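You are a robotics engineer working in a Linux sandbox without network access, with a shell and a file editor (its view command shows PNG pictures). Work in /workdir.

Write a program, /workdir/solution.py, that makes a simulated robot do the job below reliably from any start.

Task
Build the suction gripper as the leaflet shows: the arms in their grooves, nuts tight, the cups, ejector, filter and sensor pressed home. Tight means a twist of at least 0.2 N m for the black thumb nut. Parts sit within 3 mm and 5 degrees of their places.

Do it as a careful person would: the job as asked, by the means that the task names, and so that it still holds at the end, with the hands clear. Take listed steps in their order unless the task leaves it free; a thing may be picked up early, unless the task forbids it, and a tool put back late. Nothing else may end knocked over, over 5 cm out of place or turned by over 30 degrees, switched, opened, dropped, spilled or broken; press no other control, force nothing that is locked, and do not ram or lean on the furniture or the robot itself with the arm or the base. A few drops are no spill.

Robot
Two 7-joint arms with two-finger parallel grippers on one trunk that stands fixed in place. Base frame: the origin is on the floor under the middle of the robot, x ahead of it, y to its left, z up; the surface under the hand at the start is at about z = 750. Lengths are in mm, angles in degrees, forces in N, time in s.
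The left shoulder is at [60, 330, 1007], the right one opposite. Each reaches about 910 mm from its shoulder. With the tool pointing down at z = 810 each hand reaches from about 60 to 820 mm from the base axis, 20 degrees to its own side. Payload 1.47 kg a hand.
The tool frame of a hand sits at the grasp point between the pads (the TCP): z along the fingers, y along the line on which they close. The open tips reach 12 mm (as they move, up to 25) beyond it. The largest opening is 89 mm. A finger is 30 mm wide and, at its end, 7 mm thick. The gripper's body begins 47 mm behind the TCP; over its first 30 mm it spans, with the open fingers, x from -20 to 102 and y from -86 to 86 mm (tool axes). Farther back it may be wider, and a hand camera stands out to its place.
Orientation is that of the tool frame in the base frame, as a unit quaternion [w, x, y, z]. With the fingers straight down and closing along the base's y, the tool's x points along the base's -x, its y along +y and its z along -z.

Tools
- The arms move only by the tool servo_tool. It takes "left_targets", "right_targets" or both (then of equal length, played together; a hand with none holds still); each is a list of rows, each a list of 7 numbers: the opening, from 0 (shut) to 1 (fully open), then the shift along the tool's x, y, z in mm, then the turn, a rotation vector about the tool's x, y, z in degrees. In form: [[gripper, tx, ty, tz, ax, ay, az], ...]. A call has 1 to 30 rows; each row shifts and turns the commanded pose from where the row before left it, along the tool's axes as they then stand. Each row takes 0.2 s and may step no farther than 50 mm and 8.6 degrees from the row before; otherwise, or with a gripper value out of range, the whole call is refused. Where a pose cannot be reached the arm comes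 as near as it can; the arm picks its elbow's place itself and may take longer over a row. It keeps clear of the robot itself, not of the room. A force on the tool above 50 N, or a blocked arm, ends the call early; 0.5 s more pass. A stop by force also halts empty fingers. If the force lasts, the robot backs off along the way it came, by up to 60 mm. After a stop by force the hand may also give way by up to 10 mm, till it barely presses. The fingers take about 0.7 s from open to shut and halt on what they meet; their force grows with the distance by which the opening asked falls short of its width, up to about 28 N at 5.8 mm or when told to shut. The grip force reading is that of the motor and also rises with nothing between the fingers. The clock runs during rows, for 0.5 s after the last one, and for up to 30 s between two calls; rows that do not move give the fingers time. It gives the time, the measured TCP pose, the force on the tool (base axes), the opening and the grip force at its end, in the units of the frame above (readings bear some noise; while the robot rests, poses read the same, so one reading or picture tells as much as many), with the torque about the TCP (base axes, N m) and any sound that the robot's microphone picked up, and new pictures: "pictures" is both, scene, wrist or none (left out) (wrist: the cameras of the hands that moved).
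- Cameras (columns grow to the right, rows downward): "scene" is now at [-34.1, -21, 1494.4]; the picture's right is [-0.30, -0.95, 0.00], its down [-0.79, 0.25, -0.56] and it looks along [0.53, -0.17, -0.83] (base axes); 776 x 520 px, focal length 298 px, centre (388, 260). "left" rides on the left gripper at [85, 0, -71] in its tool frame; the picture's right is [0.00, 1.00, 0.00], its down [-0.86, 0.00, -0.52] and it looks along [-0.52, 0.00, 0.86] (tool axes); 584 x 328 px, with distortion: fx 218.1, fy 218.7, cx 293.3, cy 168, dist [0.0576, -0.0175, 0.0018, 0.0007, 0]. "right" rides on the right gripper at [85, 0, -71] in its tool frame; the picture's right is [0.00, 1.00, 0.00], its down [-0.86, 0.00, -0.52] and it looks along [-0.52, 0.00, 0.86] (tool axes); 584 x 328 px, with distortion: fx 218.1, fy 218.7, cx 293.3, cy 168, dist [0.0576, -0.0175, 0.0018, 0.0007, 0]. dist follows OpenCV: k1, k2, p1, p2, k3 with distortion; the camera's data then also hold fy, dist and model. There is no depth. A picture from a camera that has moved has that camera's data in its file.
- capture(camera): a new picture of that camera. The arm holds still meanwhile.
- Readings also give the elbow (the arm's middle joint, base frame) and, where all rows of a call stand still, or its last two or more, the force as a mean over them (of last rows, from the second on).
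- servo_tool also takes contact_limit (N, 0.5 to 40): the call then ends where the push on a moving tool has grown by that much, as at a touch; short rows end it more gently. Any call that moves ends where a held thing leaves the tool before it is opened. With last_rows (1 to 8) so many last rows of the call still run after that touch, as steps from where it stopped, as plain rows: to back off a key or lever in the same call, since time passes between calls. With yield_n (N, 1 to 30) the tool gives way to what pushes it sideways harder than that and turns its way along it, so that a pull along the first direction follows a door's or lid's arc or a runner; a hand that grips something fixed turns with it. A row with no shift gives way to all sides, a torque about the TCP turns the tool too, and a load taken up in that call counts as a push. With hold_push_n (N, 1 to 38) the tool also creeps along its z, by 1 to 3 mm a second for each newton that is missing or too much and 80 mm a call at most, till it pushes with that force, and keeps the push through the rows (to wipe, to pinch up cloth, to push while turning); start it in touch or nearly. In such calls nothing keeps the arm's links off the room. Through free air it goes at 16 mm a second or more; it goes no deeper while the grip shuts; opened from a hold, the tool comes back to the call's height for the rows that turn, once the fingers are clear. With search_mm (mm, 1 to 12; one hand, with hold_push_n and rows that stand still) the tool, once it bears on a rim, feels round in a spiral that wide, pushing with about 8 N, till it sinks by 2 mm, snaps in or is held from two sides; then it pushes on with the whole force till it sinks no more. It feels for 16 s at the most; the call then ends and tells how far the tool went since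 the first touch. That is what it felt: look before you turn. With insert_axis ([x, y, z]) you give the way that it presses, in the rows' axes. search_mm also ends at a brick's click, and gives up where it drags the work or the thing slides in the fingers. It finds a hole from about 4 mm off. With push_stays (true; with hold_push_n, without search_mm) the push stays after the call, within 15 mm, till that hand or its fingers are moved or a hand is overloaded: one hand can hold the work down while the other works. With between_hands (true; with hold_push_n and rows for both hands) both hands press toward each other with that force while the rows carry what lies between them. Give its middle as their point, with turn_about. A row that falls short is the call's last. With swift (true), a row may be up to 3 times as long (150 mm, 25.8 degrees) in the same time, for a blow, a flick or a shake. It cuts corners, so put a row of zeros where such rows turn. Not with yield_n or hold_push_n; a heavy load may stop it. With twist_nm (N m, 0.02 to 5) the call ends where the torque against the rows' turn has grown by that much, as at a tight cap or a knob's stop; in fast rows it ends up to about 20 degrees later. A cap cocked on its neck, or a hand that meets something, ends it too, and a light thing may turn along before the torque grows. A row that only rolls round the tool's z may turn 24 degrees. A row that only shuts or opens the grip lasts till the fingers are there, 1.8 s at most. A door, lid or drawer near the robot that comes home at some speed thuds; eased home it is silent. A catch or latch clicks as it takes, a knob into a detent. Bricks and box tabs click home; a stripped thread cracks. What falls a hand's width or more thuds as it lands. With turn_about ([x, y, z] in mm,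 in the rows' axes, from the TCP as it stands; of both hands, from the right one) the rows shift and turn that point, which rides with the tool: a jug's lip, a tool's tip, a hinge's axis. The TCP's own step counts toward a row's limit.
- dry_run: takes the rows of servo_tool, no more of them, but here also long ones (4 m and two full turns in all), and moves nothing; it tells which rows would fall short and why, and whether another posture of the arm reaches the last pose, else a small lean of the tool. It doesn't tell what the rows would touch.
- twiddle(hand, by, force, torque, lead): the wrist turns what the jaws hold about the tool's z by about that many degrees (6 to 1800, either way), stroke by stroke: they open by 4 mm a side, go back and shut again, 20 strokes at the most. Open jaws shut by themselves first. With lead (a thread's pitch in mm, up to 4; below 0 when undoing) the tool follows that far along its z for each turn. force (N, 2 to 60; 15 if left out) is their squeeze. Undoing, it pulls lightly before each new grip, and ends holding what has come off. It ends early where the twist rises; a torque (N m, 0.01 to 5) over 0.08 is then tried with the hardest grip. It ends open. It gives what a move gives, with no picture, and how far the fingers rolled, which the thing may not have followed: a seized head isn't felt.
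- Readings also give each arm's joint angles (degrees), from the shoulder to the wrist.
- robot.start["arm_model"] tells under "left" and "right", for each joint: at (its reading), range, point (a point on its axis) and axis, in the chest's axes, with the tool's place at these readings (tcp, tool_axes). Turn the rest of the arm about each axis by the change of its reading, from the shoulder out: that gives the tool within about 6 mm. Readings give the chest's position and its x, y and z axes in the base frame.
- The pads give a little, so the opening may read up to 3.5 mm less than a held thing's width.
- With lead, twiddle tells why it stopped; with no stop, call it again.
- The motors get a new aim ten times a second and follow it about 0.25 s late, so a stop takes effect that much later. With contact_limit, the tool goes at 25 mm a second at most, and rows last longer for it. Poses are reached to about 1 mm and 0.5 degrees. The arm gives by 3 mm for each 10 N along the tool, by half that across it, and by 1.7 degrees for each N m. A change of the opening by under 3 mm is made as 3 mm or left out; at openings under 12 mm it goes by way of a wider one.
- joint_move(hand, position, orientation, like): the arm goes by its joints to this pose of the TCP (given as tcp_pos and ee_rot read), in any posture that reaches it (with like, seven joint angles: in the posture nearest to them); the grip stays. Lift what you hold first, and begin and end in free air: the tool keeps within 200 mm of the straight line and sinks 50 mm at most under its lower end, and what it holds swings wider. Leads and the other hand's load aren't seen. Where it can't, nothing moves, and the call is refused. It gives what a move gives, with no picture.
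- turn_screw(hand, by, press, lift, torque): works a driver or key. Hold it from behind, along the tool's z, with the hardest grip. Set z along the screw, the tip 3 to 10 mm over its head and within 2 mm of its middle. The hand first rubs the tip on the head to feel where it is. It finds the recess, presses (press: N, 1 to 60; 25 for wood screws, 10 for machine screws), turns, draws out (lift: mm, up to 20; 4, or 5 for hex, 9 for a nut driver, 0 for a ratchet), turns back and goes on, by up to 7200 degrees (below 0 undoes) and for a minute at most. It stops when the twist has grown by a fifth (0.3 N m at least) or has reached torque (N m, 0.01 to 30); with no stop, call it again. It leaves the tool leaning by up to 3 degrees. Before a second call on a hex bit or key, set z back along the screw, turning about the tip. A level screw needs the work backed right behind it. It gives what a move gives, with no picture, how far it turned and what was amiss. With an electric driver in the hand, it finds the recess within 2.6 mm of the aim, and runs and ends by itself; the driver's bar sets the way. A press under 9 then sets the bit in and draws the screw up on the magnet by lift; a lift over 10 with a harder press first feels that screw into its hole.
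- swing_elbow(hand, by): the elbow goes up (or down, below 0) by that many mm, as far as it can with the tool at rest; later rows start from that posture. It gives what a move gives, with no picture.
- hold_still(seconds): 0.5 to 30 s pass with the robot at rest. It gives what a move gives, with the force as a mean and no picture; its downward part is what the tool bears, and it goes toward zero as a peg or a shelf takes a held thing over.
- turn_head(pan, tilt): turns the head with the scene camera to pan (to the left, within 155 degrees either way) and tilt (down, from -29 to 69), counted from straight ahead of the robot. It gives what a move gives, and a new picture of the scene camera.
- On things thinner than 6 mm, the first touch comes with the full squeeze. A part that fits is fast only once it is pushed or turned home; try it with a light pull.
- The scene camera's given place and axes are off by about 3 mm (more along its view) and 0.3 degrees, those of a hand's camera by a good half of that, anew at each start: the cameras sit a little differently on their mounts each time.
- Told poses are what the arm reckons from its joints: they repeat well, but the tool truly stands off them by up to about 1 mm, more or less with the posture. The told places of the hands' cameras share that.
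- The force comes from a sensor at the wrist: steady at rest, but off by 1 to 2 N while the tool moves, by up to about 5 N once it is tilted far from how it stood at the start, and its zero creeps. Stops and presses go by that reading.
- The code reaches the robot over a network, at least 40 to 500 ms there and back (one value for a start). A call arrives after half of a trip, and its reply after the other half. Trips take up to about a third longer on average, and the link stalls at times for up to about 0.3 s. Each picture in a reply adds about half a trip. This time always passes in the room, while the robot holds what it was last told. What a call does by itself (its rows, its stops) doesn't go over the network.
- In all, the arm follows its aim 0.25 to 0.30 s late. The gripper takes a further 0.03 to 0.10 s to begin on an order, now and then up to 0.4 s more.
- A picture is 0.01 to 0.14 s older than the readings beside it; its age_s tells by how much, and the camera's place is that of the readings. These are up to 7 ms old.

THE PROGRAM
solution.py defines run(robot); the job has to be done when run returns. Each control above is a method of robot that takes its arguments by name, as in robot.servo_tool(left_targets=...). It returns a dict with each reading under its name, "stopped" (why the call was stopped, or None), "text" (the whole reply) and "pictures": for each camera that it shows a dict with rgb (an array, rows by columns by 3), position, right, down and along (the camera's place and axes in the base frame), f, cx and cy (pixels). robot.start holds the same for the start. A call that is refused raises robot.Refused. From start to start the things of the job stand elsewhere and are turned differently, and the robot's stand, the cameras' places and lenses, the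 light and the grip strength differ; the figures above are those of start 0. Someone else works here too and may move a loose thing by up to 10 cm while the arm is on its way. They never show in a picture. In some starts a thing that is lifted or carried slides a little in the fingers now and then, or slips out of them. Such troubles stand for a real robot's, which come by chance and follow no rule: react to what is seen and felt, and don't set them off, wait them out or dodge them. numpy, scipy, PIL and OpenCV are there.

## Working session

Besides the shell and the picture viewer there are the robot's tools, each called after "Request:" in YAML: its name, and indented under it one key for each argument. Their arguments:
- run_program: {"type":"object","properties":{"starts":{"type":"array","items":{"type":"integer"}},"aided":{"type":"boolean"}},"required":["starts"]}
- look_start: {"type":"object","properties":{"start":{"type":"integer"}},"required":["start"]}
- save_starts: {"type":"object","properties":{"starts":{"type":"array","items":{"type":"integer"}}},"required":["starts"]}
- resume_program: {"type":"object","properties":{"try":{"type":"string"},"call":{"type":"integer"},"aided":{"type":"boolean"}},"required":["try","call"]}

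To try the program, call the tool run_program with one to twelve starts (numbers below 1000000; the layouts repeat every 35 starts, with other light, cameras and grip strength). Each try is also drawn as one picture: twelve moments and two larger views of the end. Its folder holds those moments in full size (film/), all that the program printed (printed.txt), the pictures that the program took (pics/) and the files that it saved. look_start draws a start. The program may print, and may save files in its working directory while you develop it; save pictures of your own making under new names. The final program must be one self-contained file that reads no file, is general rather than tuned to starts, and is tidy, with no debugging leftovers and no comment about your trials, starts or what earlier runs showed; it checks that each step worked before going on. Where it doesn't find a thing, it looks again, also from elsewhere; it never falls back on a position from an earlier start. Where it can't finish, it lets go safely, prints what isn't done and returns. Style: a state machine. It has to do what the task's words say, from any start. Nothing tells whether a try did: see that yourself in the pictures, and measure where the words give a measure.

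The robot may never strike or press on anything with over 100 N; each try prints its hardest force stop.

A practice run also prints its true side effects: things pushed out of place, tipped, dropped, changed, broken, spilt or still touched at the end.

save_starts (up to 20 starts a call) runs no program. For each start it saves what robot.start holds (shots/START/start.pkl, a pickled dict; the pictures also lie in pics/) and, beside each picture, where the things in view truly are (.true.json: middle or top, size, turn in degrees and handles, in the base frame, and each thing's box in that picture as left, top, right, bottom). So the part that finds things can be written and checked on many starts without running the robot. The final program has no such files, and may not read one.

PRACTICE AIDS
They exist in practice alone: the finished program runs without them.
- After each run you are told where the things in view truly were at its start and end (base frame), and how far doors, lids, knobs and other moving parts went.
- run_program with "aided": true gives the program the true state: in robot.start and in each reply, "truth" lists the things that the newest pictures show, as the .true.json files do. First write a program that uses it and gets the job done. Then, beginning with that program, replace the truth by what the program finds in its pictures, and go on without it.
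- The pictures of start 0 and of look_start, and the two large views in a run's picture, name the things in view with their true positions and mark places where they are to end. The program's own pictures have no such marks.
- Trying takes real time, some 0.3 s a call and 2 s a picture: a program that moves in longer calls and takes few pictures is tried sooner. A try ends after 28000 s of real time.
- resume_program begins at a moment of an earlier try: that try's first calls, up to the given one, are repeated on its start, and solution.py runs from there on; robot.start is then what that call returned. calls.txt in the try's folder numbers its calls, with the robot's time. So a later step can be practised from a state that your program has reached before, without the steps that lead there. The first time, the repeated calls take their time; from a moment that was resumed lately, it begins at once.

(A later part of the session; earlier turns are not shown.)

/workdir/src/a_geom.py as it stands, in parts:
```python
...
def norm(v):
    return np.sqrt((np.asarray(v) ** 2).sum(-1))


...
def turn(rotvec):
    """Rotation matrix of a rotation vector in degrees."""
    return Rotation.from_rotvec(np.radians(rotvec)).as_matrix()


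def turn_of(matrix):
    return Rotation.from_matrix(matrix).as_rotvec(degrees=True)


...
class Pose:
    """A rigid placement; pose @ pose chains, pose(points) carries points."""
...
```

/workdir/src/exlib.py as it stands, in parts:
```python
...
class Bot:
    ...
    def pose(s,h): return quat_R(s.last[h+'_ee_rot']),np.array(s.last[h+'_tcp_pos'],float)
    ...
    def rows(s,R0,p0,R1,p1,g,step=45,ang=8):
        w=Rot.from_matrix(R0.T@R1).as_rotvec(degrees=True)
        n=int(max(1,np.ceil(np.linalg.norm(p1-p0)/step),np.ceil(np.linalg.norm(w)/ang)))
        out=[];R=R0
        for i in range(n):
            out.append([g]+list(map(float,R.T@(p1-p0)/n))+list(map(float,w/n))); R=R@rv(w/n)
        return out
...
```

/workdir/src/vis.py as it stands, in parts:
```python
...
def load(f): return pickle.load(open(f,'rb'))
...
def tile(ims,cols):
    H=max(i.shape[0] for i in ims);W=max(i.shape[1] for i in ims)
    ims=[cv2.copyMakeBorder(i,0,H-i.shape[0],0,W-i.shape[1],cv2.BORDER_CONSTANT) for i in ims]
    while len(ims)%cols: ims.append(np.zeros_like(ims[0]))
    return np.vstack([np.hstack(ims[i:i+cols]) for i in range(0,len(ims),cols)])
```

```bash
cd /workdir; cat src/a_geom.py; cat src/exlib.py; cat src/vis.py
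```

```text
"""Builds the suction gripper of the leaflet with two arms, from pictures and touch."""
import itertools

import cv2
import numpy as np
from scipy.spatial.transform import Rotation

cv2.setNumThreads(1)

# ---------------------------------------------------------------- geometry

X, Y, Z = np.eye(3)
HANDS = ('left', 'right')


def vec(*values):
    return np.array(values, float)


def norm(v):
    return np.sqrt((np.asarray(v) ** 2).sum(-1))


def unit(v):
    return v / np.maximum(norm(v), 1e-9)[..., None]


def angle(a, b):
    return np.degrees(np.arccos(np.clip((unit(a) * unit(b)).sum(-1), -1, 1)))


def turn(rotvec):
    """Rotation matrix of a rotation vector in degrees."""
    return Rotation.from_rotvec(np.radians(rotvec)).as_matrix()


def turn_of(matrix):
    return Rotation.from_matrix(matrix).as_rotvec(degrees=True)


def turn_between(a, b):
    axis = np.cross(a, b)
    if norm(axis) < 1e-6:
        axis = np.cross(a, X if abs(a[0]) < 0.7 else Y)
    return turn(unit(axis) * angle(a, b))


def heading(degrees):
    a = np.radians(degrees)
    return np.stack([np.cos(a), np.sin(a), np.zeros_like(a)], -1)


def bearing(v):
    return np.degrees(np.arctan2(v[..., 1], v[..., 0]))


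class Pose:
    """A rigid placement; pose @ pose chains, pose(points) carries points."""

    def __init__(self, rot=None, pos=(0, 0, 0)):
        self.rot = np.eye(3) if rot is None else np.array(rot, float)
        self.pos = np.array(pos, float)

    def __matmul__(self, other):
        return Pose(self.rot @ other.rot, self(other.pos))

    def __call__(self, points):
        return np.asarray(points) @ self.rot.T + self.pos

    def inverse(self):
        return Pose(self.rot.T, -self.pos @ self.rot)

    def shifted(self, by):
        return Pose(self.rot, self.pos + by)

    def turned(self, rot, about):
        return Pose(rot @ self.rot, about + rot @ (self.pos - about))

    @property
    def axis(self):
        return self.rot[:, 2]


class Solid:
    """Boxes (x0, x1, y0, y1, z0, z1, material) and upright cones (x, y, z0, z1, r0, r1, material)."""

    def __init__(self, boxes=(), cones=(), spacing=2.5):
        self.boxes = np.array(boxes, float).reshape(-1, 7)
        self.cones = np.array(cones, float).reshape(-1, 7)
        self.material = np.r_[self.boxes[:, 6], self.cones[:, 6]].astype(np.uint8)
        x, y, z0, z1, r0, r1 = self.cones[:, :6].T
        r = np.maximum(r0, r1)
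        self.bounds = np.r_[self.boxes[:, :6], np.c_[x - r, x + r, y - r, y + r, z0, z1]].reshape(-1, 3, 2)
        self.corners = np.stack([self.bounds[:, (0, 1, 2), pick]
                                 for pick in itertools.product((0, 1), repeat=3)], 1)
        low, high = self.bounds[..., 0].min(0), self.bounds[..., 1].max(0)
        self.middle, self.radius = (low + high) / 2, norm(high - low) / 2
        self.spacing = spacing
        self._rims = None
        self._skin = {}

    def _steps(self, length, spacing=None):
        count = max(1, int(length / (spacing or self.spacing) + 0.37))
        return (np.arange(count) + 0.5) / count

    def _sharp_edges(self):
        points, tangents, owners = [], [], []
        for i, bounds in enumerate(self.bounds[:len(self.boxes)]):
            for a in range(3):
                b, c = (a + 1) % 3, (a + 2) % 3
                length = bounds[a, 1] - bounds[a, 0]
                if length < 1:
                    continue
                for j, k in itertools.product((0, 1), repeat=2):
                    line = np.zeros((len(self._steps(length)), 3))
                    line[:, a] = bounds[a, 0] + length * self._steps(length)
                    line[:, b], line[:, c] = bounds[b, j], bounds[c, k]
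                    points.append(line)
                    tangents.append(np.tile(np.eye(3)[a], (len(line), 1)))
                    owners.append(np.full(len(line), i))
        for i, (x, y, z0, z1, r0, r1, _) in enumerate(self.cones):
            for z, r in ((z1, r1), (z0, r0))[:1 if z1 - z0 < 0.5 else 2]:
                out = heading(360 * self._steps(max(2 * np.pi * r, 12 * self.spacing)))
                points.append(vec(x, y, z) + r * out)
                tangents.append(np.cross(Z, out))
                owners.append(np.full(len(out), i + len(self.boxes)))
        flanks = [(i, s) for i, c in enumerate(self.cones) if c[3] - c[2] > 1 for s in self._steps(c[3] - c[2])]
        return np.vstack(points), np.vstack(tangents), np.concatenate(owners), np.array(flanks).reshape(-1, 2)

    def edges(self, eye):
        """Points, tangents and pieces of all edges and of the cones' outlines as seen from eye."""
        if self._rims is None:
            self._rims = self._sharp_edges()
        points, tangents, owners, flanks = self._rims
        index, share = flanks[:, 0].astype(int), flanks[:, 1]
        x, y, z0, z1, r0, r1 = self.cones[index, :6].T
        slope = (r1 - r0) / (z1 - z0)
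        to_eye = np.c_[eye[0] - x, eye[1] - y]
        cosine = (r0 + slope * (eye[2] - z0)) / np.maximum(norm(to_eye), 1e-6)
        half = np.degrees(np.arccos(np.clip(cosine, -1, 1)))
        points, tangents, owners = [points], [tangents], [owners]
        for side in (-1, 1):
            out = heading(bearing(to_eye) + side * half)
            points.append(np.c_[x, y, z0 + share * (z1 - z0)] + out * (r0 + share * (r1 - r0))[:, None])
            tangents.append(unit(Z + out * slope[:, None]))
            owners.append(index + len(self.boxes))
        return np.vstack(points), np.vstack(tangents), np.concatenate(owners)

    def skin(self, spacing):
        """Points spread over all faces."""
        if spacing not in self._skin:
            points = []
            for bounds in self.bounds[:len(self.boxes)]:
                lines = [np.linspace(lo, hi, int(np.ceil((hi - lo) / spacing)) + 1) for lo, hi in bounds]
                for a in range(3):
                    face = [bounds[b] if b == a else lines[b] for b in range(3)]
                    points.append(np.stack(np.meshgrid(*face), -1).reshape(-1, 3))
            for x, y, z0, z1, r0, r1, _ in self.cones:
                count = int(np.ceil(np.hypot(z1 - z0, r1 - r0) / spacing)) + 1
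                rings = list(zip(np.linspace(z0, z1, count), np.linspace(r0, r1, count)))
                rings += [(z, r) for z, rim in ((z0, r0), (z1, r1)) for r in np.arange(0, rim, spacing)]
                points += [vec(x, y, z) + r * heading(360 * self._steps(2 * np.pi * r, spacing)) for z, r in rings]
            self._skin[spacing] = np.unique(np.vstack(points).round(2), axis=0)
        return self._skin[spacing]

    def hit(self, eye, rays, pieces=None):
        """Distance along each ray to each piece, as pieces by rays; inf where it misses."""
        pieces = np.arange(len(self.material)) if pieces is None else np.asarray(pieces)
        count = len(self.boxes)
        eye = eye.astype(np.float32)
        dx, dy, dz = steps = np.ascontiguousarray(rays.T, np.float32) + np.float32(1e-9)
        found = []
        with np.errstate(all='ignore'):
            bounds = self.bounds[pieces[pieces < count]].astype(np.float32)
            if len(bounds):
                near, far = np.float32(0), np.float32(np.inf)
                for a in range(3):
                    t0, t1 = (bounds[:, a, :1] - eye[a]) / steps[a], (bounds[:, a, 1:] - eye[a]) / steps[a]
                    near, far = np.maximum(near, np.minimum(t0, t1)), np.minimum(far, np.maximum(t0, t1))
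                found.append(np.where(near <= far, near, np.inf))
            cones = self.cones[pieces[pieces >= count] - count].astype(np.float32)
            if len(cones):
                x, y, z0, z1, r0, r1 = cones.T[:6, :, None]
                ox, oy, slope = eye[0] - x, eye[1] - y, (r1 - r0) / (z1 - z0)
                ro = r0 + slope * (eye[2] - z0)
                a = dx * dx + dy * dy - slope * slope * dz * dz
                b = ox * dx + oy * dy - slope * ro * dz
                t = (-b - np.sqrt(b * b - a * (ox * ox + oy * oy - ro * ro))) / a
                z = eye[2] + t * dz
                flank = np.where((z >= z0) & (z <= z1) & (t > 0), t, np.inf)
                above = eye[2] > z1
                t = (np.where(above, z1, z0) - eye[2]) / dz
                on_cap = ((ox + t * dx) ** 2 + (oy + t * dy) ** 2 <= np.where(above, r1, r0) ** 2) & (t > 0)
                found.append(np.where(on_cap, np.minimum(t, flank), flank))
        return np.vstack(found)

    def cast(self, pose, eye, rays):
        """Distance and material where rays from eye meet the solid at pose."""
        t = self.hit((eye - pose.pos) @ pose.rot, rays @ pose.rot)
        first = t.argmin(0)
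        return t[first, np.arange(len(first))], self.material[first]


def lathe(profile, x=0.0, y=0.0):
    """Cones of a turned shape from rows (z0, z1, r0, r1, material)."""
    return [(x, y, *row) for row in profile]
import numpy as np, time, pickle, os
from scipy.spatial.transform import Rotation as Rot
np.set_printoptions(precision=2, suppress=True, linewidth=160)
def quat_R(q): return Rot.from_quat([q[1],q[2],q[3],q[0]]).as_matrix()
def R_quat(R):
    q=Rot.from_matrix(R).as_quat(); return [float(q[3]),float(q[0]),float(q[1]),float(q[2])]
def rv(v): return Rot.from_rotvec(np.radians(np.array(v,float))).as_matrix()
DOWN=np.diag([-1.,1,-1])
def down(yaw=0,pitch=0): return rv([0,0,yaw])@rv([0,-pitch,0])@DOWN
CAMP=np.array([85,0,-71.]); CAMA=np.array([-0.518,0,0.8554])
class Bot:
    def __init__(s,robot):
        s.r=robot; s.last=robot.start; s.grip={'left':1.,'right':1.}; s.n=0
    def pose(s,h): return quat_R(s.last[h+'_ee_rot']),np.array(s.last[h+'_tcp_pos'],float)
    def call(s,name,**k):
        t=time.time(); r=getattr(s.r,name)(**k); s.n+=1
        if 'left_tcp_pos' in r: s.last=r
        s.dt=time.time()-t
        return r
    def rows(s,R0,p0,R1,p1,g,step=45,ang=8):
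        w=Rot.from_matrix(R0.T@R1).as_rotvec(degrees=True)
        n=int(max(1,np.ceil(np.linalg.norm(p1-p0)/step),np.ceil(np.linalg.norm(w)/ang)))
        out=[];R=R0
        for i in range(n):
            out.append([g]+list(map(float,R.T@(p1-p0)/n))+list(map(float,w/n))); R=R@rv(w/n)
        return out
    def go(s,h,p=None,R=None,g=None,pictures=None,step=45,ang=8,**k):
        R0,p0=s.pose(h)
        if g is not None: s.grip[h]=g
        R=R0 if R is None else R; p=p0 if p is None else np.array(p,float)
        rows=s.rows(R0,p0,R,p,s.grip[h],step,ang)
        while rows:
            kk=dict(k)
            if pictures and len(rows)<=30: kk['pictures']=pictures
            r=s.call('servo_tool',**{h+'_targets':rows[:30]},**kk); rows=rows[30:]
            if r['stopped']: print('stopped',r['stopped']); break
        R1,p1=s.pose(h)
        print(s.n,h,'go',p,'err',p1-p,Rot.from_matrix(R1@R.T).as_rotvec(degrees=True),'F',r[h+'_force'],'w',r[h+'_grip_width'],'t',r['time_s'],'dt %.1f'%s.dt)
        return r
    def look(s,h,tgt,dist,R):
        c=np.array(tgt,float)-R@CAMA*dist
        return s.go(h,c-R@CAMP,R,pictures='wrist')
def unit(v):
    v=np.asarray(v,float); return v/np.maximum(np.linalg.norm(v,axis=-1,keepdims=True),1e-12)
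SH={'left':np.array([60,330,1007.]),'right':np.array([60,-330,1007.])}
SG={'left':np.array([-1,1,-1,1,-1,1,-1.]),'right':np.ones(7)}
E_=np.array([52.5,0,293.]);F_=np.array([-77.5,0,342.5]);T_=np.array([-76,0,246.8]);R0_=np.diag([-1.,-1,1])
LO=np.array([-175,-116,-175,-3,-175,-95,-175.]);HI=np.array([175,118,175,181,175,178,175.])
def Ry(a):
    c,s=np.cos(a),np.sin(a);o=np.zeros(np.shape(a)+(3,3));o[...,0,0]=c;o[...,2,2]=c;o[...,0,2]=s;o[...,2,0]=-s;o[...,1,1]=1;return o
def Rz(a):
    c,s=np.cos(a),np.sin(a);o=np.zeros(np.shape(a)+(3,3));o[...,0,0]=c;o[...,1,1]=c;o[...,0,1]=-s;o[...,1,0]=s;o[...,2,2]=1;return o
def fk(h,q):
    q=np.radians(np.array(q)*SG[h])
    R3=Rz(q[...,0])@Ry(q[...,1])@Rz(q[...,2]);R4=R3@Ry(q[...,3]);R6=R4@Rz(q[...,4])@Ry(q[...,5])
    el=SH[h]+R3@E_;W=el+R4@F_
    return R6@Rz(q[...,6])@R0_,W+R6@T_,el,W
def ik(h,R,p,sw=0.,flip=1):
    R=np.asarray(R);p=np.asarray(p,float);z=R[...,2];C=p-T_[2]*z-SH[h]
    a=unit(C)+np.array([0,0,-.3]);le,lf=np.linalg.norm(E_),np.linalg.norm(F_);ae,af=np.arctan2(E_[0],E_[2]),np.arctan2(F_[0],F_[2])
    for i in range(14):
        y6=unit(np.cross(a,z))*flip;x6=np.cross(y6,z);W=C+76*x6
        d=np.linalg.norm(W,axis=-1);v=W/d[...,None]
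        q4=np.arccos(np.clip((d*d-le*le-lf*lf)/(2*le*lf),-1,1))+ae-af
        v3=E_+Ry(q4)@F_;av=np.arctan2(v3[...,0],v3[...,2])
        y0=unit(np.cross([0,0,1.],v));y3=np.cos(np.radians(sw))*y0+np.sin(np.radians(sw))*np.cross(v,y0)
        R3=np.stack([np.cross(y3,v),y3,v],-1)@Ry(-av);R4=R3@Ry(q4);a=R4[...,2]
    R6=np.stack([x6,y6,z],-1);M=np.swapaxes(R4,-1,-2)@R6;N=np.swapaxes(R6,-1,-2)@R@R0_
    q5=np.arctan2(-M[...,0,1],M[...,1,1]);q6=np.arctan2(-M[...,2,0],M[...,2,2]);q7=np.arctan2(N[...,1,0],N[...,0,0])
    sg=np.where(R3[...,1,1]*0+(R3[...,0,2]*v[...,0]+R3[...,1,2]*v[...,1])>=0,1.,-1.)
    q2=sg*np.arccos(np.clip(R3[...,2,2],-1,1));q1=np.arctan2(sg*R3[...,1,2],sg*R3[...,0,2]);q3=np.arctan2(sg*R3[...,2,1],-sg*R3[...,2,0])
    q=np.degrees(np.stack([q1,q2,q3,q4,q5,q6,q7],-1))*SG[h]
    return q,le+lf-d,np.linalg.norm(fk(h,q)[1]-p,axis=-1)
def best_ik(h,R,p):
    best=None
    for flip in (1,-1):
      for sw in (0,15,-15,30,-30,45,-45):
        q,m,e=ik(h,R,p,sw,flip)
        if m<4 or e>1 or (q<LO+6).any() or (q>HI-6).any(): continue
        c=abs(sw)+(flip<0)*50+max(0,15-abs(q[5]))*5
        if best is None or c<best[0]: best=(c,q)
    return None if best is None else best[1]
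def jm(b,h,p,R):
    q=best_ik(h,R,p)
    if q is None: print('no ik',h,p); return None
    t=b.last['time_s']
    try: r=b.call('joint_move',hand=h,position=list(map(float,p)),orientation=R_quat(R),like=list(map(float,q)))
    except b.r.Refused as e: print('refused',e); return None
    R1,p1=b.pose(h)
    print(b.n,h,'jm',np.array(p),'err',p1-p,Rot.from_matrix(R1@R.T).as_rotvec(degrees=True),'dq',np.array(r[h+'_joint angles'])-q,'T %.1f dt %.1f'%(r['time_s']-t,b.dt),r['stopped'])
    return r
def snap(b,h,tag):
    r=b.r.capture(camera=h);b.n+=1
    d=dict(r['pictures'][h]);d['cam']=h;d['truth']=r.get('truth')
    for k in('left','right'): d['pose_'+k]=b.pose(k)+(b.last[k+'_grip_width'],)
    pickle.dump(d,open(f'{tag}.pkl','wb'))
def view(tgt,dist,az,el,roll=0):
    "tool pose whose camera looks at tgt along azimuth az, el below the horizon"
    R=down(az,90-el-31.2)
    R=rv(R@CAMA*roll)@R
    return np.array(tgt,float)-R@CAMA*dist-R@CAMP,R
import cv2, pickle, numpy as np
def load(f): return pickle.load(open(f,'rb'))
def project(c,P):
    P=np.asarray(P,float)-c['position']; x,y,z=P@c['right'],P@c['down'],P@c['along']
    x=x/z;y=y/z
    if 'dist' in c:
        k1,k2,p1,p2,k3=c['dist'];r2=x*x+y*y;f=1+r2*(k1+r2*(k2+r2*k3))
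        x,y=x*f+2*p1*x*y+p2*(r2+2*x*x),y*f+p1*(r2+2*y*y)+2*p2*x*y
    return np.stack([c['f']*x+c['cx'],c.get('fy',c['f'])*y+c['cy']],-1)
def ray(c,uv):
    uv=np.asarray(uv,float).reshape(-1,1,2)
    K=np.array([[c['f'],0,c['cx']],[0,c.get('fy',c['f']),c['cy']],[0,0,1]])
    n=cv2.undistortPoints(uv,K,np.array(c.get('dist',np.zeros(5)),float))[:,0]
    d=n[:,:1]*c['right']+n[:,1:]*c['down']+c['along']
    return d/np.linalg.norm(d,axis=1,keepdims=True)
def ortho(c,o,ex,ey,w,h,s):
    "resample picture on plane through o with axes ex,ey; w=(x0,x1), h=(y0,y1), s px/mm"
    X,Y=np.meshgrid(np.arange(w[0],w[1],1/s),np.arange(h[0],h[1],1/s))
    uv=project(c,np.array(o)+X[...,None]*np.array(ex)+Y[...,None]*np.array(ey)).astype(np.float32)
    return cv2.remap(np.ascontiguousarray(c['rgb'][...,::-1]),uv[...,0],uv[...,1],cv2.INTER_CUBIC)
def gridlines(im,w,h,s,step=10,col=(0,0,255)):
    o=im.copy()
    for x in range(int(np.ceil(w[0]/step))*step,int(w[1]),step):
        u=int(round((x-w[0])*s));cv2.line(o,(u,0),(u,im.shape[0]),col,1)
    for y in range(int(np.ceil(h[0]/step))*step,int(h[1]),step):
        v=int(round((y-h[0])*s));cv2.line(o,(0,v),(im.shape[1],v),col,1)
    im=cv2.addWeighted(im,.7,o,.3,0)
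    k=step*(1 if step*s>34 else 2)
    for x in range(int(np.ceil(w[0]/k))*k,int(w[1]),k): cv2.putText(im,str(x),(int((x-w[0])*s)-8,10),0,.38,(0,0,255),1)
    for y in range(int(np.ceil(h[0]/k))*k,int(h[1]),k): cv2.putText(im,str(y),(0,int((y-h[0])*s)+3),0,.38,(0,0,255),1)
    return im
def tile(ims,cols):
    H=max(i.shape[0] for i in ims);W=max(i.shape[1] for i in ims)
    ims=[cv2.copyMakeBorder(i,0,H-i.shape[0],0,W-i.shape[1],cv2.BORDER_CONSTANT) for i in ims]
    while len(ims)%cols: ims.append(np.zeros_like(ims[0]))
    return np.vstack([np.hstack(ims[i:i+cols]) for i in range(0,len(ims),cols)])
```

```bash
cd /workdir; cat tmp/dimfit.py; cat tmp/mats.py; cat tmp/ex3.py; cat tmp/grid.py; ls runs/006_start0 runs/004_start8/pics data/r5 shots/0 shots/0/pics
```

```text
# offline: fit dimensions + hand-eye + poses by edges
exec(open('src/a_geom.py').read());exec(open('tmp/mats.py').read());exec(open('src/vis.py').read())
np.set_printoptions(precision=2,suppress=True,linewidth=170)
class V:
    def __init__(s,f):
        s.c=c=load(f);s.name=f;s.im=cv2.GaussianBlur(c['rgb'].astype(np.float32),(0,0),0.6)
        U,_,Vt=np.linalg.svd(np.stack([c['right'],c['down'],c['along']],1));s.told=Pose(U@Vt,c['position']);s.key=(f.rsplit('/',1)[0],c['cam'])
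    def proj(s,cam,P):
        return project(dict(s.c,position=cam.pos,right=cam.rot[:,0],down=cam.rot[:,1],along=cam.rot[:,2]),P)
    def rays(s,cam,uv): return ray(dict(s.c,right=cam.rot[:,0],down=cam.rot[:,1],along=cam.rot[:,2]),uv)
def delta(d): return Pose(turn(d[3:]),d[:3])
def match(v,cam,solid,pose,L,bg):
    eye=cam.pos;P,T,own=solid.edges(pose.inverse()(eye));W=pose(P)
    uv=v.proj(cam,W);t=unit(v.proj(cam,W+0.1*T@pose.rot.T)-uv);n=np.c_[t[:,1],-t[:,0]]
    d=norm(W-eye);ok=(uv>5).all(1)&(uv<[578,322]).all(1)&((W-eye)@cam.axis>20)
    uv[~ok]=100
    (ta,ma),(tb,mb)=[solid.cast(pose,eye,v.rays(cam,uv+s*n)) for s in(.7,-.7)]
    t0,_=solid.cast(pose,eye,unit(W-eye))
    ma=np.where(np.isfinite(ta),ma,bg);mb=np.where(np.isfinite(tb),mb,bg)
    with np.errstate(all='ignore'): ok&=(t0>d-.3-2*(own>=len(solid.boxes)))&((ma!=mb)|(np.abs(ta-tb)>4))
    fing=v.rays(cam,uv)@cam.rot;fx,fy=fing[:,0]/fing[:,2],fing[:,1]/fing[:,2]
    ok&=~((fy>.13)&(np.abs(fx)>.27)&(np.abs(fx)<.45+(fy-.13)*1.1))
    S=np.arange(-L-.5,L+.6,.5);q=(uv[:,None]+S[None,:,None]*n[:,None]).astype(np.float32)
    pr=cv2.remap(v.im,q[...,0],q[...,1],cv2.INTER_CUBIC);g=pr[:,2:]-pr[:,:-2];S=S[1:-1]
    w=COLOUR[ma]-COLOUR[mb];pol=(norm(w)>70)&(ma!=STEEL)&(mb!=STEEL)&(ma!=UNKNOWN)&(mb!=UNKNOWN)
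    e=np.where(pol[:,None],(g*unit(w)[:,None]).sum(-1),norm(g))
    k=np.clip((e*np.exp(-.5*(S/L)**2)).argmax(1),1,len(S)-2);i=np.arange(len(k))
    a,b,c=e[i,k-1],e[i,k],e[i,k+1];ok&=(b>=a-1)&(b>=c-1)&(b>7)
    off=S[k]+.5*np.clip(.5*(a-c)/np.minimum(a-2*b+c,-1e-6),-1,1)
    return ok,uv+off[:,None]*n,n,np.minimum(b/30,1),uv
def fit(objs,dims,free,he=None,Ls=(8,6,5,4,3,3,2,2,2),show=None,zoom=3,cols=4,half=None,hesig=(1.5,.2)):
    "objs: list of dict(make,pose,views,sig(6),bg)"
    views=list({id(v):v for o in objs for v in o['views']}.values());keys=sorted({v.key for v in views})
    x={('he',k):np.zeros(6) if not he or k not in he else he[k].copy() for k in keys};sig={('he',k):np.repeat(hesig,3) for k in keys};x0={k:v.copy() for k,v in x.items()}
    for v in views: x['v',id(v)]=np.zeros(6);sig['v',id(v)]=np.repeat([.3,.03],3)
    for i,o in enumerate(objs): x['o',i]=np.zeros(6);sig['o',i]=np.array(o['sig'],float)
    x['d']=np.zeros(len(free));sig['d']=np.full(len(free),3.)
    ks=list(x);sl={};n=0
    for k in ks: sl[k]=slice(n,n+len(x[k]));n+=len(x[k])
    X_=np.concatenate([x[k] for k in ks]);X0=X_.copy();SIG=np.concatenate([sig[k] for k in ks])
    cam=lambda X_,v:v.told@delta(X_[sl['he',v.key]]+X_[sl['v',id(v)]])
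    pos=lambda X_,i:Pose(turn(X_[sl['o',i]][3:])@objs[i]['pose'].rot,objs[i]['pose'].pos+X_[sl['o',i]][:3])
    dm=lambda X_:dict(dims,**{k:dims[k]+d for k,d in zip(free,X_[sl['d']])})
    for it,L in enumerate(Ls):
        A=np.diag(1/SIG**2);B=-(X_-X0)/SIG**2;out=[];rs=[]
        for i,o in enumerate(objs):
            sol=o['make'](dm(X_));sols={}
            for j in range(sl['d'].start,sl['d'].stop):
                Xj=X_.copy();Xj[j]+=1e-3;sols[j]=o['make'](dm(Xj))
            for v in o['views']:
                ok,tg,nn,w,uv=match(v,cam(X_,v),sol,pos(X_,i),L,o.get('bg',UNKNOWN));out.append((v,uv[ok],tg[ok]))
                def res(X_,s):
                    c=cam(X_,v);p=pos(X_,i);P=s.edges(p.inverse()(c.pos))[0]
                    return ((v.proj(c,p(P[ok]))-tg[ok])*nn[ok]).sum(1) if len(P)==len(ok) else r
                r=None;r=res(X_,sol);J=np.zeros((len(r),n))
                for k in (('he',v.key),('v',id(v)),('o',i),'d'):
                    if k=='d' and it<2: continue
                    for j in range(sl[k].start,sl[k].stop):
                        Xj=X_.copy();Xj[j]+=1e-3;J[:,j]=(res(Xj,sols.get(j,sol))-r)/1e-3
                W=w[ok]/(1+(r/(.2*L))**2)/.7**2;A+=J.T@(J*W[:,None]);B-=J.T@(W*r);rs.append(np.abs(r))
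        X_+=np.linalg.solve(A,B)
    sd=np.sqrt(np.diag(np.linalg.inv(A)))
    print('median res',np.median(np.concatenate(rs)));print({k:(round(float(dm(X_)[k]),2),round(float(s),2)) for k,s in zip(free,sd[sl['d']])})
    for k in keys: print('he',k,X_[sl['he',k]])
    for i in range(len(objs)): print('obj',i,pos(X_,i).pos,pos(X_,i).axis,X_[sl['o',i]][3:])
    if show:
        ims=[]
        for v,uv,tg in out:
            if len(uv)<3: continue
            lo=np.maximum(uv.min(0)-8,0).astype(int);hi=(uv.max(0)+8).astype(int)
            im=cv2.resize(np.ascontiguousarray(v.c['rgb'][lo[1]:hi[1],lo[0]:hi[0],::-1]),None,fx=zoom,fy=zoom,interpolation=cv2.INTER_CUBIC)
            for a in uv: cv2.circle(im,tuple(np.round(((a-lo+.5)*zoom-.5)*4).astype(int)),4,(0,255,255),-1,cv2.LINE_AA,2)
            ims.append(im)
        cv2.imwrite(show,tile(ims[:half],cols))
    return dm(X_),{k:X_[sl['he',k]] for k in keys},[pos(X_,i) for i in range(len(objs))]
NAMES='UNKNOWN TABLE BOARD SILVER STEEL BRASS BLACK PLATE BLOCK BLUE ORANGE RED GREEN WHITE YELLOW FINGER PAPER HOLE GREY'.split()
for i,n in enumerate(NAMES): globals()[n]=i
COLOUR=np.array([(128,128,128),(85,130,175),(185,178,158),(185,187,188),(150,150,150),(190,150,55),(50,50,52),(80,85,98),(85,135,190),(40,75,175),(235,110,30),(200,50,45),(50,140,65),(225,222,212),(235,200,60),(30,30,30),(225,222,212),(25,25,25),(70,72,75)],float)
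def run(robot):
    b=Bot(robot); t0=time.time(); print('wall',t0%10000)
    A=pickle.load(open('/workdir/tmp/truth0.pkl','rb'))
    s=int(os.getcwd().split('start')[-1])%35
    want={23:[('blue bellows cup',85),('blue bellows cup',180),('red ejector',90),('white filter',90),('green vacuum sensor',90)],1:[('orange flat cup',67),('blue bellows cup',0)],11:[('black thumb nut',90),('short black arm',0)],0:[('long silver arm',90),('orange flat cup',0),('black thumb nut',0)]}[s]
    park={'left':([300,350,1050],down(-60)),'right':([300,-350,1050],down(60))}
    for h in park: jm(b,h,*park[h])
    for name,tilt in want:
        t=[t for t in A[s] if t['name']==name and t['tilt']==tilt][0]
        c=np.array(t['centre']); h='left' if c[1]>20 else 'right'; k=0
        base=np.degrees(np.arctan2(*(c-SH[h])[1::-1]))
        for az,el,d in [(base+180,85,115),(base+90,70,120),(base-90,70,120),(base+30,45,120),(base-30,30,130),(base-20,68,125)]:
            p,R=view(c,d,az,el)
            if c[0]>750: p,R=view(c,d+35,az,el)
            if 'arm' in name: p,R=view(c,d+35,az,el)
            if best_ik(h,R,p) is None or p[0]+20*R[0,2]>815: continue
            if jm(b,h,p+[0,0,70],R):
                r=b.go(h,p,R,contact_limit=3) if 0 else b.go(h,p,R); snap(b,h,f'{name.split()[0]}_{name.split()[-1]}_{tilt}_{k}'); b.go(h,p+[0,0,80],R)
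            k+=1
        jm(b,h,*park[h])
    print('wall',time.time()%10000)
import cv2, numpy as np, sys
# grid.py out cols scale files...
out,cols,sc=sys.argv[1],int(sys.argv[2]),float(sys.argv[3])
ims=[]
for f in sys.argv[4:]:
    im=cv2.imread(f); im=cv2.resize(im,None,fx=sc,fy=sc,interpolation=cv2.INTER_CUBIC if sc>1 else cv2.INTER_AREA)
    cv2.putText(im,f.split('/')[-1][:-4],(3,14),0,0.5,(0,0,255),1); ims.append(im)
H=max(i.shape[0] for i in ims);W=max(i.shape[1] for i in ims)
ims=[cv2.copyMakeBorder(i,0,H-i.shape[0],0,W-i.shape[1],cv2.BORDER_CONSTANT) for i in ims]
while len(ims)%cols: ims.append(np.zeros_like(ims[0]))
cv2.imwrite(out,np.vstack([np.hstack(ims[i:i+cols]) for i in range(0,len(ims),cols)]))
data/r5:
body0.pkl
body1.pkl
body10.pkl
body11.pkl
body12.pkl
body13.pkl
body2.pkl
body4.pkl
body5.pkl
body6.pkl
body7.pkl
body8.pkl
body9.pkl
g_back0.25.pkl
g_back0.5.pkl
g_back0.pkl
g_back1.pkl
g_front25.pkl
g_own0.25.pkl
g_own0.5.pkl
g_own0.pkl
g_own1.pkl
g_side.pkl
g_side25.pkl

runs/004_start8/pics:
000_left.json
000_left.png
000_right.json
000_right.png
000_scene.json
000_scene.png
003_scene.json
003_scene.png
004_right.json
004_right.png
005_right.json
005_right.png
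007_right.json
007_right.png
008_right.json
008_right.png
011_right.json
011_right.png
012_right.json
012_right.png
013_right.json
013_right.png
015_right.json
015_right.png
017_left.json
017_left.png

runs/006_start0:
black_nut_0_1.pkl
black_nut_0_2.pkl
black_nut_0_3.pkl
black_nut_0_4.pkl
black_nut_0_5.pkl
calls.txt
film
film.png
long_arm_90_0.pkl
long_arm_90_1.pkl
long_arm_90_2.pkl
orange_cup_0_0.pkl
orange_cup_0_1.pkl
orange_cup_0_2.pkl
orange_cup_0_3.pkl
orange_cup_0_4.pkl
orange_cup_0_5.pkl
pics
printed.txt
solution.py

shots/0:
pics
start.pkl

shots/0/pics:
000_left.json
000_left.png
000_left.true.json
000_right.json
000_right.png
000_right.true.json
000_scene.json
000_scene.png
000_scene.true.json
```

View /workdir/start0/pics/000_scene.png

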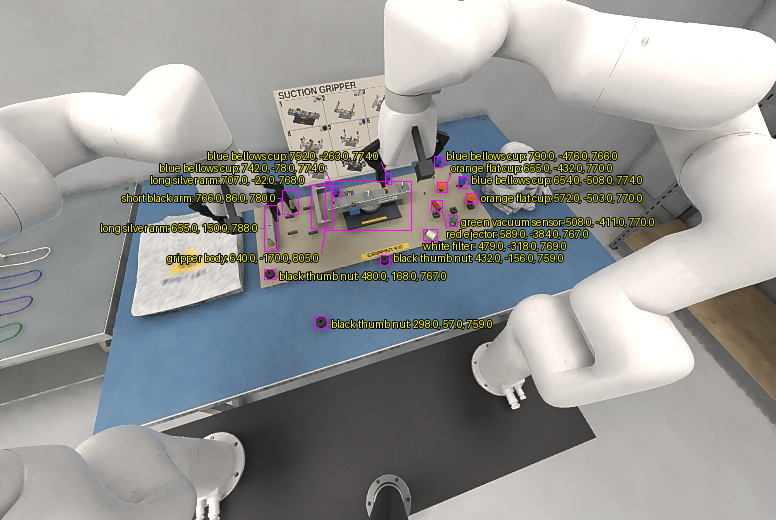

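```bash
cd /workdir; cat > tmp/show.py <<'E'
import sys; sys.path.insert(0,'src')
from vis import *
out,cols,sc=sys.argv[1],int(sys.argv[2]),float(sys.argv[3])
ims=[]
for f in sys.argv[4:]:
    im=np.ascontiguousarray(load(f)['rgb'][...,::-1]) if f.endswith('pkl') else cv2.imread(f)
    im=cv2.resize(im,None,fx=sc,fy=sc,interpolation=cv2.INTER_CUBIC if sc>1 else cv2.INTER_AREA)
    cv2.putText(im,f.split('/')[-1][:-4],(3,14),0,0.5,(0,0,255),1); ims.append(im)
cv2.imwrite(out,tile(ims,cols))
E
python tmp/show.py tmp/g.png 3 1 data/r5/body{0,2,5,8,11}.pkl runs/004_start8/pics/00{4,7}_right.png runs/004_start8/pics/01{2,5}_right.png; python -c "
import pickle
A=pickle.load(open('tmp/truth0.pkl','rb'))
for t in A[2]: print(t)
"
```

```text
{'name': 'long silver arm', 'centre': [620.0, 176.0, 783.0], 'size': [20.0, 180.0, 45.0], 'yaw': -118.0, 'tilt': 27, 'foot_top_z': [758.0, 807.0], 'box': [504, 161, 601, 243]}
{'name': 'short black arm', 'centre': [655.0, 88.0, 788.0], 'size': [20.0, 124.0, 45.0], 'yaw': -90.0, 'tilt': 0, 'foot_top_z': [766.0, 811.0], 'box': [478, 188, 536, 250]}
{'name': 'long silver arm', 'centre': [630.0, 8.0, 787.0], 'size': [20.0, 180.0, 45.0], 'yaw': 79.0, 'tilt': 4, 'foot_top_z': [758.0, 815.0], 'box': [440, 164, 512, 248]}
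{'name': 'black thumb nut', 'centre': [491.0, -107.0, 767.0], 'size': [26.0, 26.0, 19.0], 'yaw': 125.0, 'tilt': 0, 'foot_top_z': [758.0, 777.0], 'box': [413, 130, 435, 148]}
{'name': 'blue bellows cup', 'centre': [760.0, -334.0, 774.0], 'size': [30.0, 30.0, 32.0], 'yaw': 103.0, 'tilt': 0, 'foot_top_z': [758.0, 790.0], 'box': [280, 241, 294, 259]}
{'name': 'blue bellows cup', 'centre': [591.0, -347.0, 774.0], 'size': [30.0, 30.0, 32.0], 'yaw': -85.0, 'tilt': 0, 'foot_top_z': [758.0, 790.0], 'box': [271, 181, 287, 201]}
{'name': 'black thumb nut', 'centre': [432.0, -217.0, 759.0], 'size': [26.0, 26.0, 19.0], 'yaw': -40.0, 'tilt': 0, 'foot_top_z': [750.0, 769.0], 'box': [351, 91, 371, 112]}
{'name': 'orange flat cup', 'centre': [692.0, -468.0, 770.0], 'size': [36.0, 36.0, 25.0], 'yaw': 134.0, 'tilt': 0, 'foot_top_z': [758.0, 783.0], 'box': [214, 219, 232, 237]}
{'name': 'orange flat cup', 'centre': [599.0, -522.0, 770.0], 'size': [36.0, 36.0, 25.0], 'yaw': -73.0, 'tilt': 0, 'foot_top_z': [758.0, 783.0], 'box': [174, 184, 195, 203]}
{'name': 'black thumb nut', 'centre': [484.0, -6.0, 767.0], 'size': [26.0, 26.0, 19.0], 'yaw': -173.0, 'tilt': 0, 'foot_top_z': [758.0, 777.0], 'box': [478, 126, 504, 144]}
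{'name': 'blue bellows cup', 'centre': [749.0, -512.0, 774.0], 'size': [30.0, 30.0, 32.0], 'yaw': -81.0, 'tilt': 0, 'foot_top_z': [758.0, 790.0], 'box': [206, 238, 214, 257]}
{'name': 'blue bellows cup', 'centre': [584.0, -421.0, 774.0], 'size': [30.0, 30.0, 32.0], 'yaw': -67.0, 'tilt': 0, 'foot_top_z': [758.0, 790.0], 'box': [229, 178, 247, 198]}
{'name': 'red ejector', 'centre': [751.0, -389.0, 767.0], 'size': [18.0, 18.0, 46.0], 'yaw': 77.0, 'tilt': 90, 'foot_top_z': [758.0, 776.0], 'box': [253, 239, 274, 249]}
{'name': 'white filter', 'centre': [495.0, -378.0, 769.0], 'size': [22.0, 22.0, 43.0], 'yaw': -163.0, 'tilt': 90, 'foot_top_z': [758.0, 780.0], 'box': [251, 128, 267, 156]}
{'name': 'green vacuum sensor', 'centre': [519.0, -305.0, 770.0], 'size': [24.0, 24.0, 34.0], 'yaw': -16.0, 'tilt': 90, 'foot_top_z': [758.0, 782.0], 'box': [296, 142, 312, 163]}
{'name': 'gripper body', 'centre': [640.0, -170.0, 805.0], 'size': [270.0, 130.0, 94.0], 'yaw': -90.0, 'tilt': 0, 'foot_top_z': [758.0, 852.0], 'box': [301, 178, 460, 243]}
```

View /workdir/tmp/g.png

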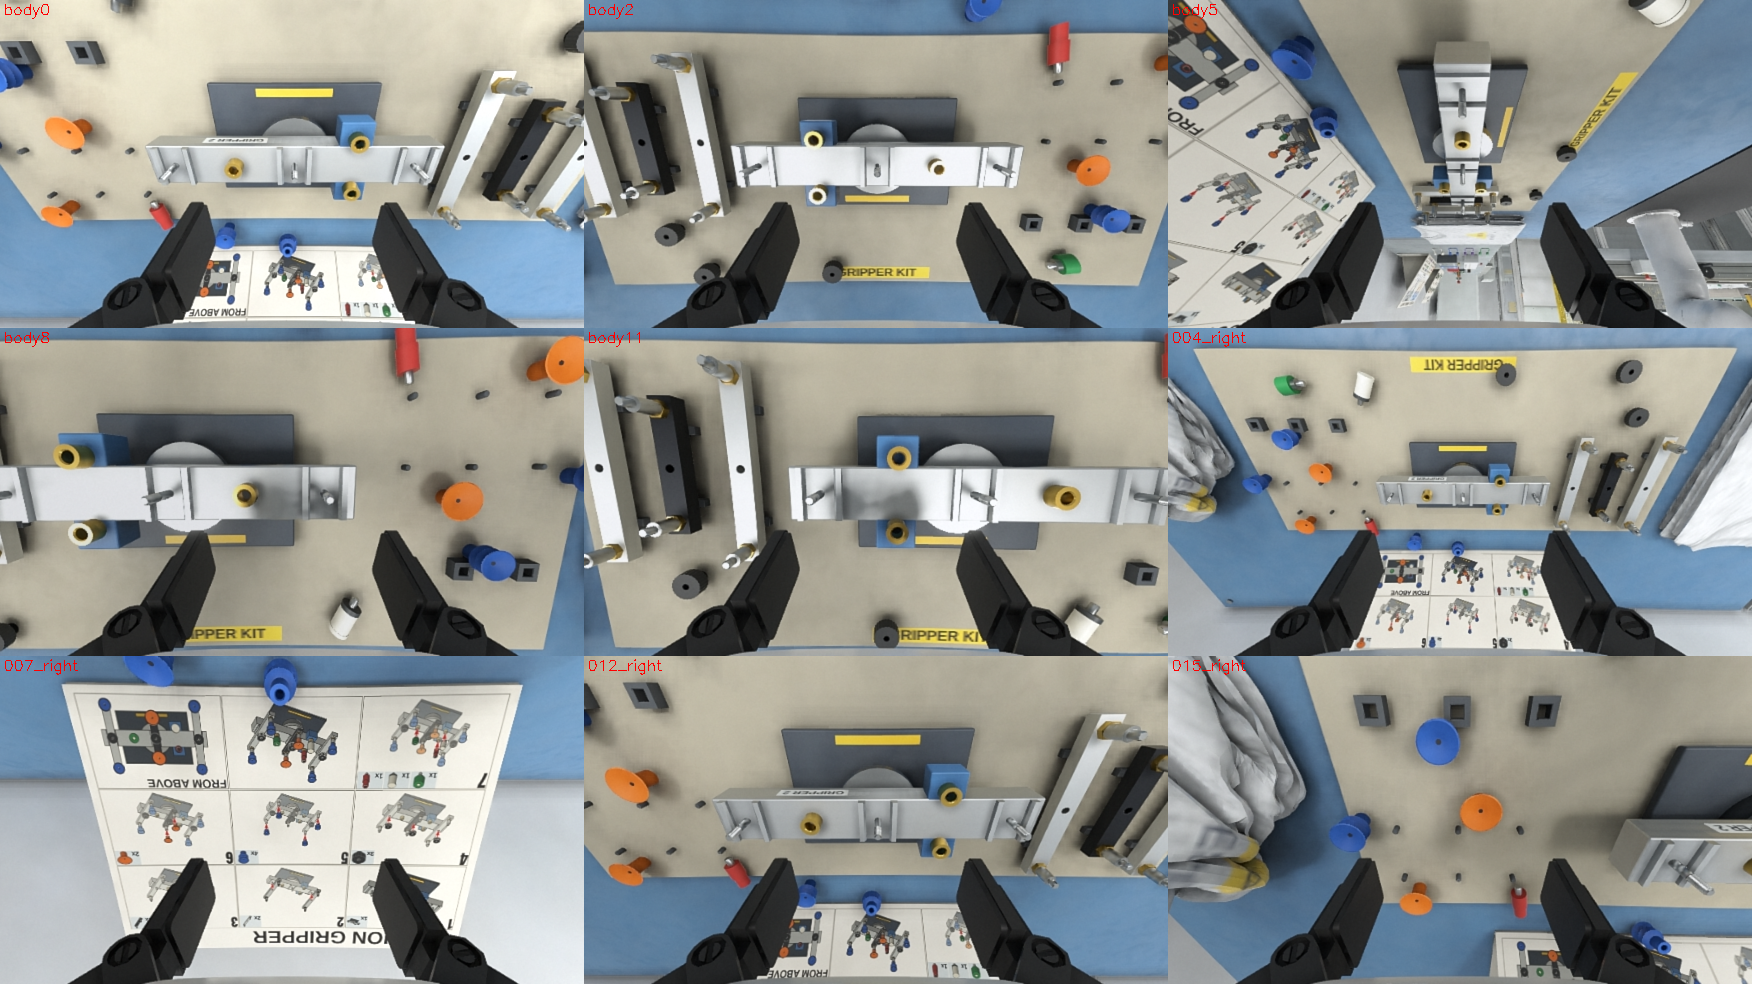

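```bash
cd /workdir; python -c "
import pickle
A=pickle.load(open('tmp/truth0.pkl','rb'))
for k in sorted(A):
    b=[t for t in A[k] if t['name']=='gripper body']
    s='%2d '%k+(str([int(x) for x in b[0]['centre'][:2]]) if b else '?')
    for t in A[k]:
        if 'arm' in t['name']: s+=' %s(%d,%d,%d y%d t%d)'%(t['name'][0],*t['centre'],t['yaw'],t['tilt'])
    print(s,len(A[k]))
"
```

```text
 0 [640, -170] l(655,150,788 y-90 t0) s(766,86,780 y106 t0) l(707,-22,768 y93 t90) 16
 1 ? l(717,237,780 y-87 t0) s(655,138,788 y-90 t0) l(655,76,788 y-90 t0) 16
 2 [640, -170] l(620,176,783 y-118 t27) s(655,88,788 y-90 t0) l(630,8,787 y79 t4) 16
 3 [640, -20] l(655,300,788 y-90 t0) s(561,260,785 y-97 t4) l(563,191,786 y-107 t4) 16
 4 [640, -120] l(655,200,788 y-90 t0) s(642,151,788 y-78 t0) l(547,57,783 y-106 t26) 16
 5 [640, -70] l(642,274,787 y-101 t16) s(655,188,788 y-90 t0) l(655,126,788 y-90 t0) 16
 6 ? l(728,154,788 y-91 t0) s(705,88,788 y-90 t0) l(705,26,788 y-90 t0) 16
 7 ? l(669,299,780 y-88 t0) s(666,241,785 y101 t5) l(711,131,788 y99 t0) 16
 8 [640, -120] l(655,200,788 y-90 t0) s(655,138,788 y-90 t0) l(655,76,788 y-90 t0) 16
 9 [640, -120] l(625,156,788 y118 t0) s(651,263,772 y90 t0) l(751,72,780 y1 t0) 16
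10 [640, -70] l(723,297,780 y-84 t0) s(693,224,782 y-67 t32) l(789,-120,772 y1 t0) 16
11 [640, -120] l(635,273,773 y-87 t48) s(620,136,788 y-80 t0) l(767,3,780 y11 t0) 16
12 [640, -20] l(655,300,788 y-90 t0) s(691,228,788 y-92 t0) l(655,176,788 y-90 t0) 16
13 [640, -70] l(655,250,788 y-90 t0) s(662,150,779 y87 t54) l(655,126,788 y-90 t0) 16
14 [640, -120] l(724,229,780 y69 t0) s(635,147,788 y95 t0) l(730,83,780 y-1 t0) 16
15 ? l(626,228,785 y-104 t3) s(672,116,787 y-38 t8) l(761,-32,780 y-177 t0) 16
16 ? l(655,200,788 y-90 t0) s(655,138,788 y-90 t0) l(785,-31,772 y-1 t0) 16
17 [640, -120] l(655,200,788 y-90 t0) s(733,155,784 y-96 t6) l(541,16,780 y-180 t0) 16
18 ? l(653,237,784 y-74 t13) s(749,137,783 y68 t6) l(757,-69,780 y176 t0) 16
19 [640, 30] l(632,395,780 y-103 t0) s(674,320,780 y75 t0) l(655,226,788 y-90 t0) 16
20 ? l(769,248,780 y-88 t0) s(705,138,788 y-90 t0) l(705,76,788 y-90 t0) 16
21 [640, -70] l(616,279,784 y76 t3) s(655,188,788 y-90 t0) l(723,119,787 y104 t8) 16
22 ? l(655,150,788 y-90 t0) s(655,88,788 y-90 t0) l(655,26,788 y-90 t0) 16
23 [640, -70] l(639,289,780 y-75 t0) s(652,205,786 y111 t5) l(655,126,788 y-90 t0) 16
24 [640, -120] l(686,233,780 y-100 t0) s(740,130,784 y-101 t6) l(655,76,788 y-90 t0) 16
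25 ? l(633,319,783 y-118 t26) s(620,233,788 y-86 t0) l(655,176,788 y-90 t0) 16
26 ? l(655,250,788 y-90 t0) s(655,188,788 y-90 t0) l(655,126,788 y-90 t0) 16
27 ? l(655,200,788 y-90 t0) s(671,178,780 y94 t49) l(655,76,788 y-90 t0) 16
28 [640, -20] l(630,342,783 y83 t28) s(598,285,788 y-88 t9) l(762,152,780 y-6 t0) 16
29 ? l(717,286,780 y84 t0) s(705,188,788 y-90 t0) l(705,126,788 y-90 t0) 16
30 [640, -70] l(656,322,774 y-94 t41) s(675,171,786 y-141 t14) l(536,75,780 y2 t0) 16
31 [640, -120] l(591,274,772 y90 t48) s(700,118,788 y-171 t0) l(743,-202,780 y-3 t0) 16
32 [640, -120] l(671,238,780 y-80 t0) s(674,88,768 y95 t90) l(729,48,780 y-84 t0) 16
33 [640, -70] l(663,269,786 y-100 t3) s(655,188,788 y-90 t0) l(645,72,768 y94 t90) 16
34 ? l(625,202,788 y83 t0) s(721,94,768 y129 t90) l(546,77,780 y-2 t0) 16
```

```bash
cd /workdir; cat > src/exlib2.py <<'E'
import time, pickle, os, sys
exec(open('/workdir/src/a_geom.py').read())
_g={};exec(open('/workdir/src/exlib.py').read(),_g)
best_ik,down,R_quat,quat_R,view=[_g[k] for k in 'best_ik down R_quat quat_R view'.split()]
np.set_printoptions(precision=2, suppress=True, linewidth=160)
class H:
    def __init__(s,robot,h):
        s.r=robot;s.h=h;s.read(robot.start);s.aim=s.pose;s.g=min(1,s.w/88.8)
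    def read(s,r):
        s.last=r;h=s.h;s.pose=Pose(quat_R(r[h+'_ee_rot']),r[h+'_tcp_pos']);s.w=r[h+'_grip_width'];s.F=np.array(r[h+'_force']);s.M=np.array(r[h+'_moment'])
    def call(s,name,verbose=False,**k):
        t=time.time();t0=s.last['time_s'];r=getattr(s.r,name)(**k);s.read(r)
        txt=[l for l in r['text'].split('\n') if not any(l.startswith(p) for p in('left','right','time_s','chest','head','truth'))]
        print(name,s.h,'T%.1f/%.1f'%(r['time_s']-t0,time.time()-t),'p',s.pose.pos,'d',s.pose.pos-s.aim.pos,turn_of(s.pose.rot@s.aim.rot.T),'F',s.F,'M',s.M,'w',s.w,'gf',r[s.h+'_grip_force'],r['stopped'] or '',' | '.join(txt)[:420] if verbose or r['stopped'] or 'sound' in r['text'] else '',flush=True)
        return r
    def go(s,p=None,R=None,g=None,step=45,ang=8,still=0,**k):
        if g is not None: s.g=g
        T=Pose(s.aim.rot if R is None else R,s.aim.pos if p is None else p);w=turn_of(s.aim.rot.T@T.rot)
        n=int(max(1,np.ceil(norm(T.pos-s.aim.pos)/step),np.ceil(norm(w)/ang)));rows=[];R=s.aim.rot
        for i in range(n):
            rows.append([float(s.g),*map(float,R.T@(T.pos-s.aim.pos)/n),*map(float,w/n)]);R=R@turn(w/n)
        rows+=[[float(s.g),0,0,0,0,0,0]]*still
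        s.aim=T
        while rows:
            r=s.call('servo_tool',**{s.h+'_targets':rows[:30]},**k);rows=rows[30:]
            if r['stopped'] or 'hold_push_n' in k: s.aim=s.pose;break
        return r
    def by(s,d,**k): return s.go(s.aim.pos+d,**k)
    def jm(s,p,R):
        q=best_ik(s.h,R,np.array(p,float));old=s.aim;s.aim=Pose(R,p)
        try: return s.call('joint_move',hand=s.h,position=list(map(float,p)),orientation=R_quat(R),**({} if q is None else dict(like=list(map(float,q)))))
        except s.r.Refused as e: print('refused',e);s.aim=old
    def snap(s,tag,names=(),cam=None):
        cam=cam or s.h;r=s.r.capture(camera=cam);d=dict(r['pictures'][cam]);d['cam']=cam;d['truth']=r.get('truth');d['pose_'+s.h]=(s.pose.rot,s.pose.pos,s.w)
        pickle.dump(d,open(tag+'.pkl','wb'))
        for t in d['truth'] or []:
            if any(n in t['name'] for n in names) and norm(np.array(t['centre'])-s.pose.pos)<90: print('   ',tag,t['name'],t['centre'],t['yaw'],t['tilt'],t['foot_top_z'])
        return d
def layout():
    s=int(os.getcwd().split('start')[-1].split('_')[0]);return s,pickle.load(open('/workdir/tmp/truth0.pkl','rb'))[s%35]
E
python -c "
import pickle
A=pickle.load(open('tmp/truth0.pkl','rb'))
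for k in 26,12:
  for t in A[k]: print(k,t['name'],t['centre'],t['yaw'],t['tilt'])
"; cat runs/006_start0/calls.txt | head -5
```

```text
26 long silver arm [655.0, 250.0, 788.0] -90.0 0
26 short black arm [655.0, 188.0, 788.0] -90.0 0
26 long silver arm [655.0, 126.0, 788.0] -90.0 0
26 black thumb nut [478.0, 112.0, 767.0] 50.0 0
26 blue bellows cup [664.0, -291.0, 774.0] -50.0 0
26 blue bellows cup [790.0, -13.0, 766.0] 91.0 0
26 black thumb nut [505.0, 235.0, 767.0] 141.0 0
26 orange flat cup [584.0, -310.0, 770.0] -1.0 0
26 orange flat cup [773.0, -460.0, 762.0] -49.0 0
26 black thumb nut [493.0, 42.0, 767.0] 8.0 0
26 blue bellows cup [696.0, -424.0, 774.0] 142.0 0
26 blue bellows cup [634.0, -405.0, 774.0] -33.0 0
26 red ejector [656.0, -239.0, 767.0] 158.0 90
26 white filter [521.0, -121.0, 769.0] 4.0 90
26 green vacuum sensor [441.0, -225.0, 762.0] 12.0 90
1 6.0 s joint_move
2 11.8 s joint_move
3 14.9 s joint_move
4 16.0 s servo_tool
5 16.1 s captureTraceback (most recent call last):
  File "<string>", line 5, in <module>
    for t in A[k]: print(k,t['name'],t['centre'],t['yaw'],t['tilt'])
                                                 ~^^^^^^^
KeyError: 'yaw'
```

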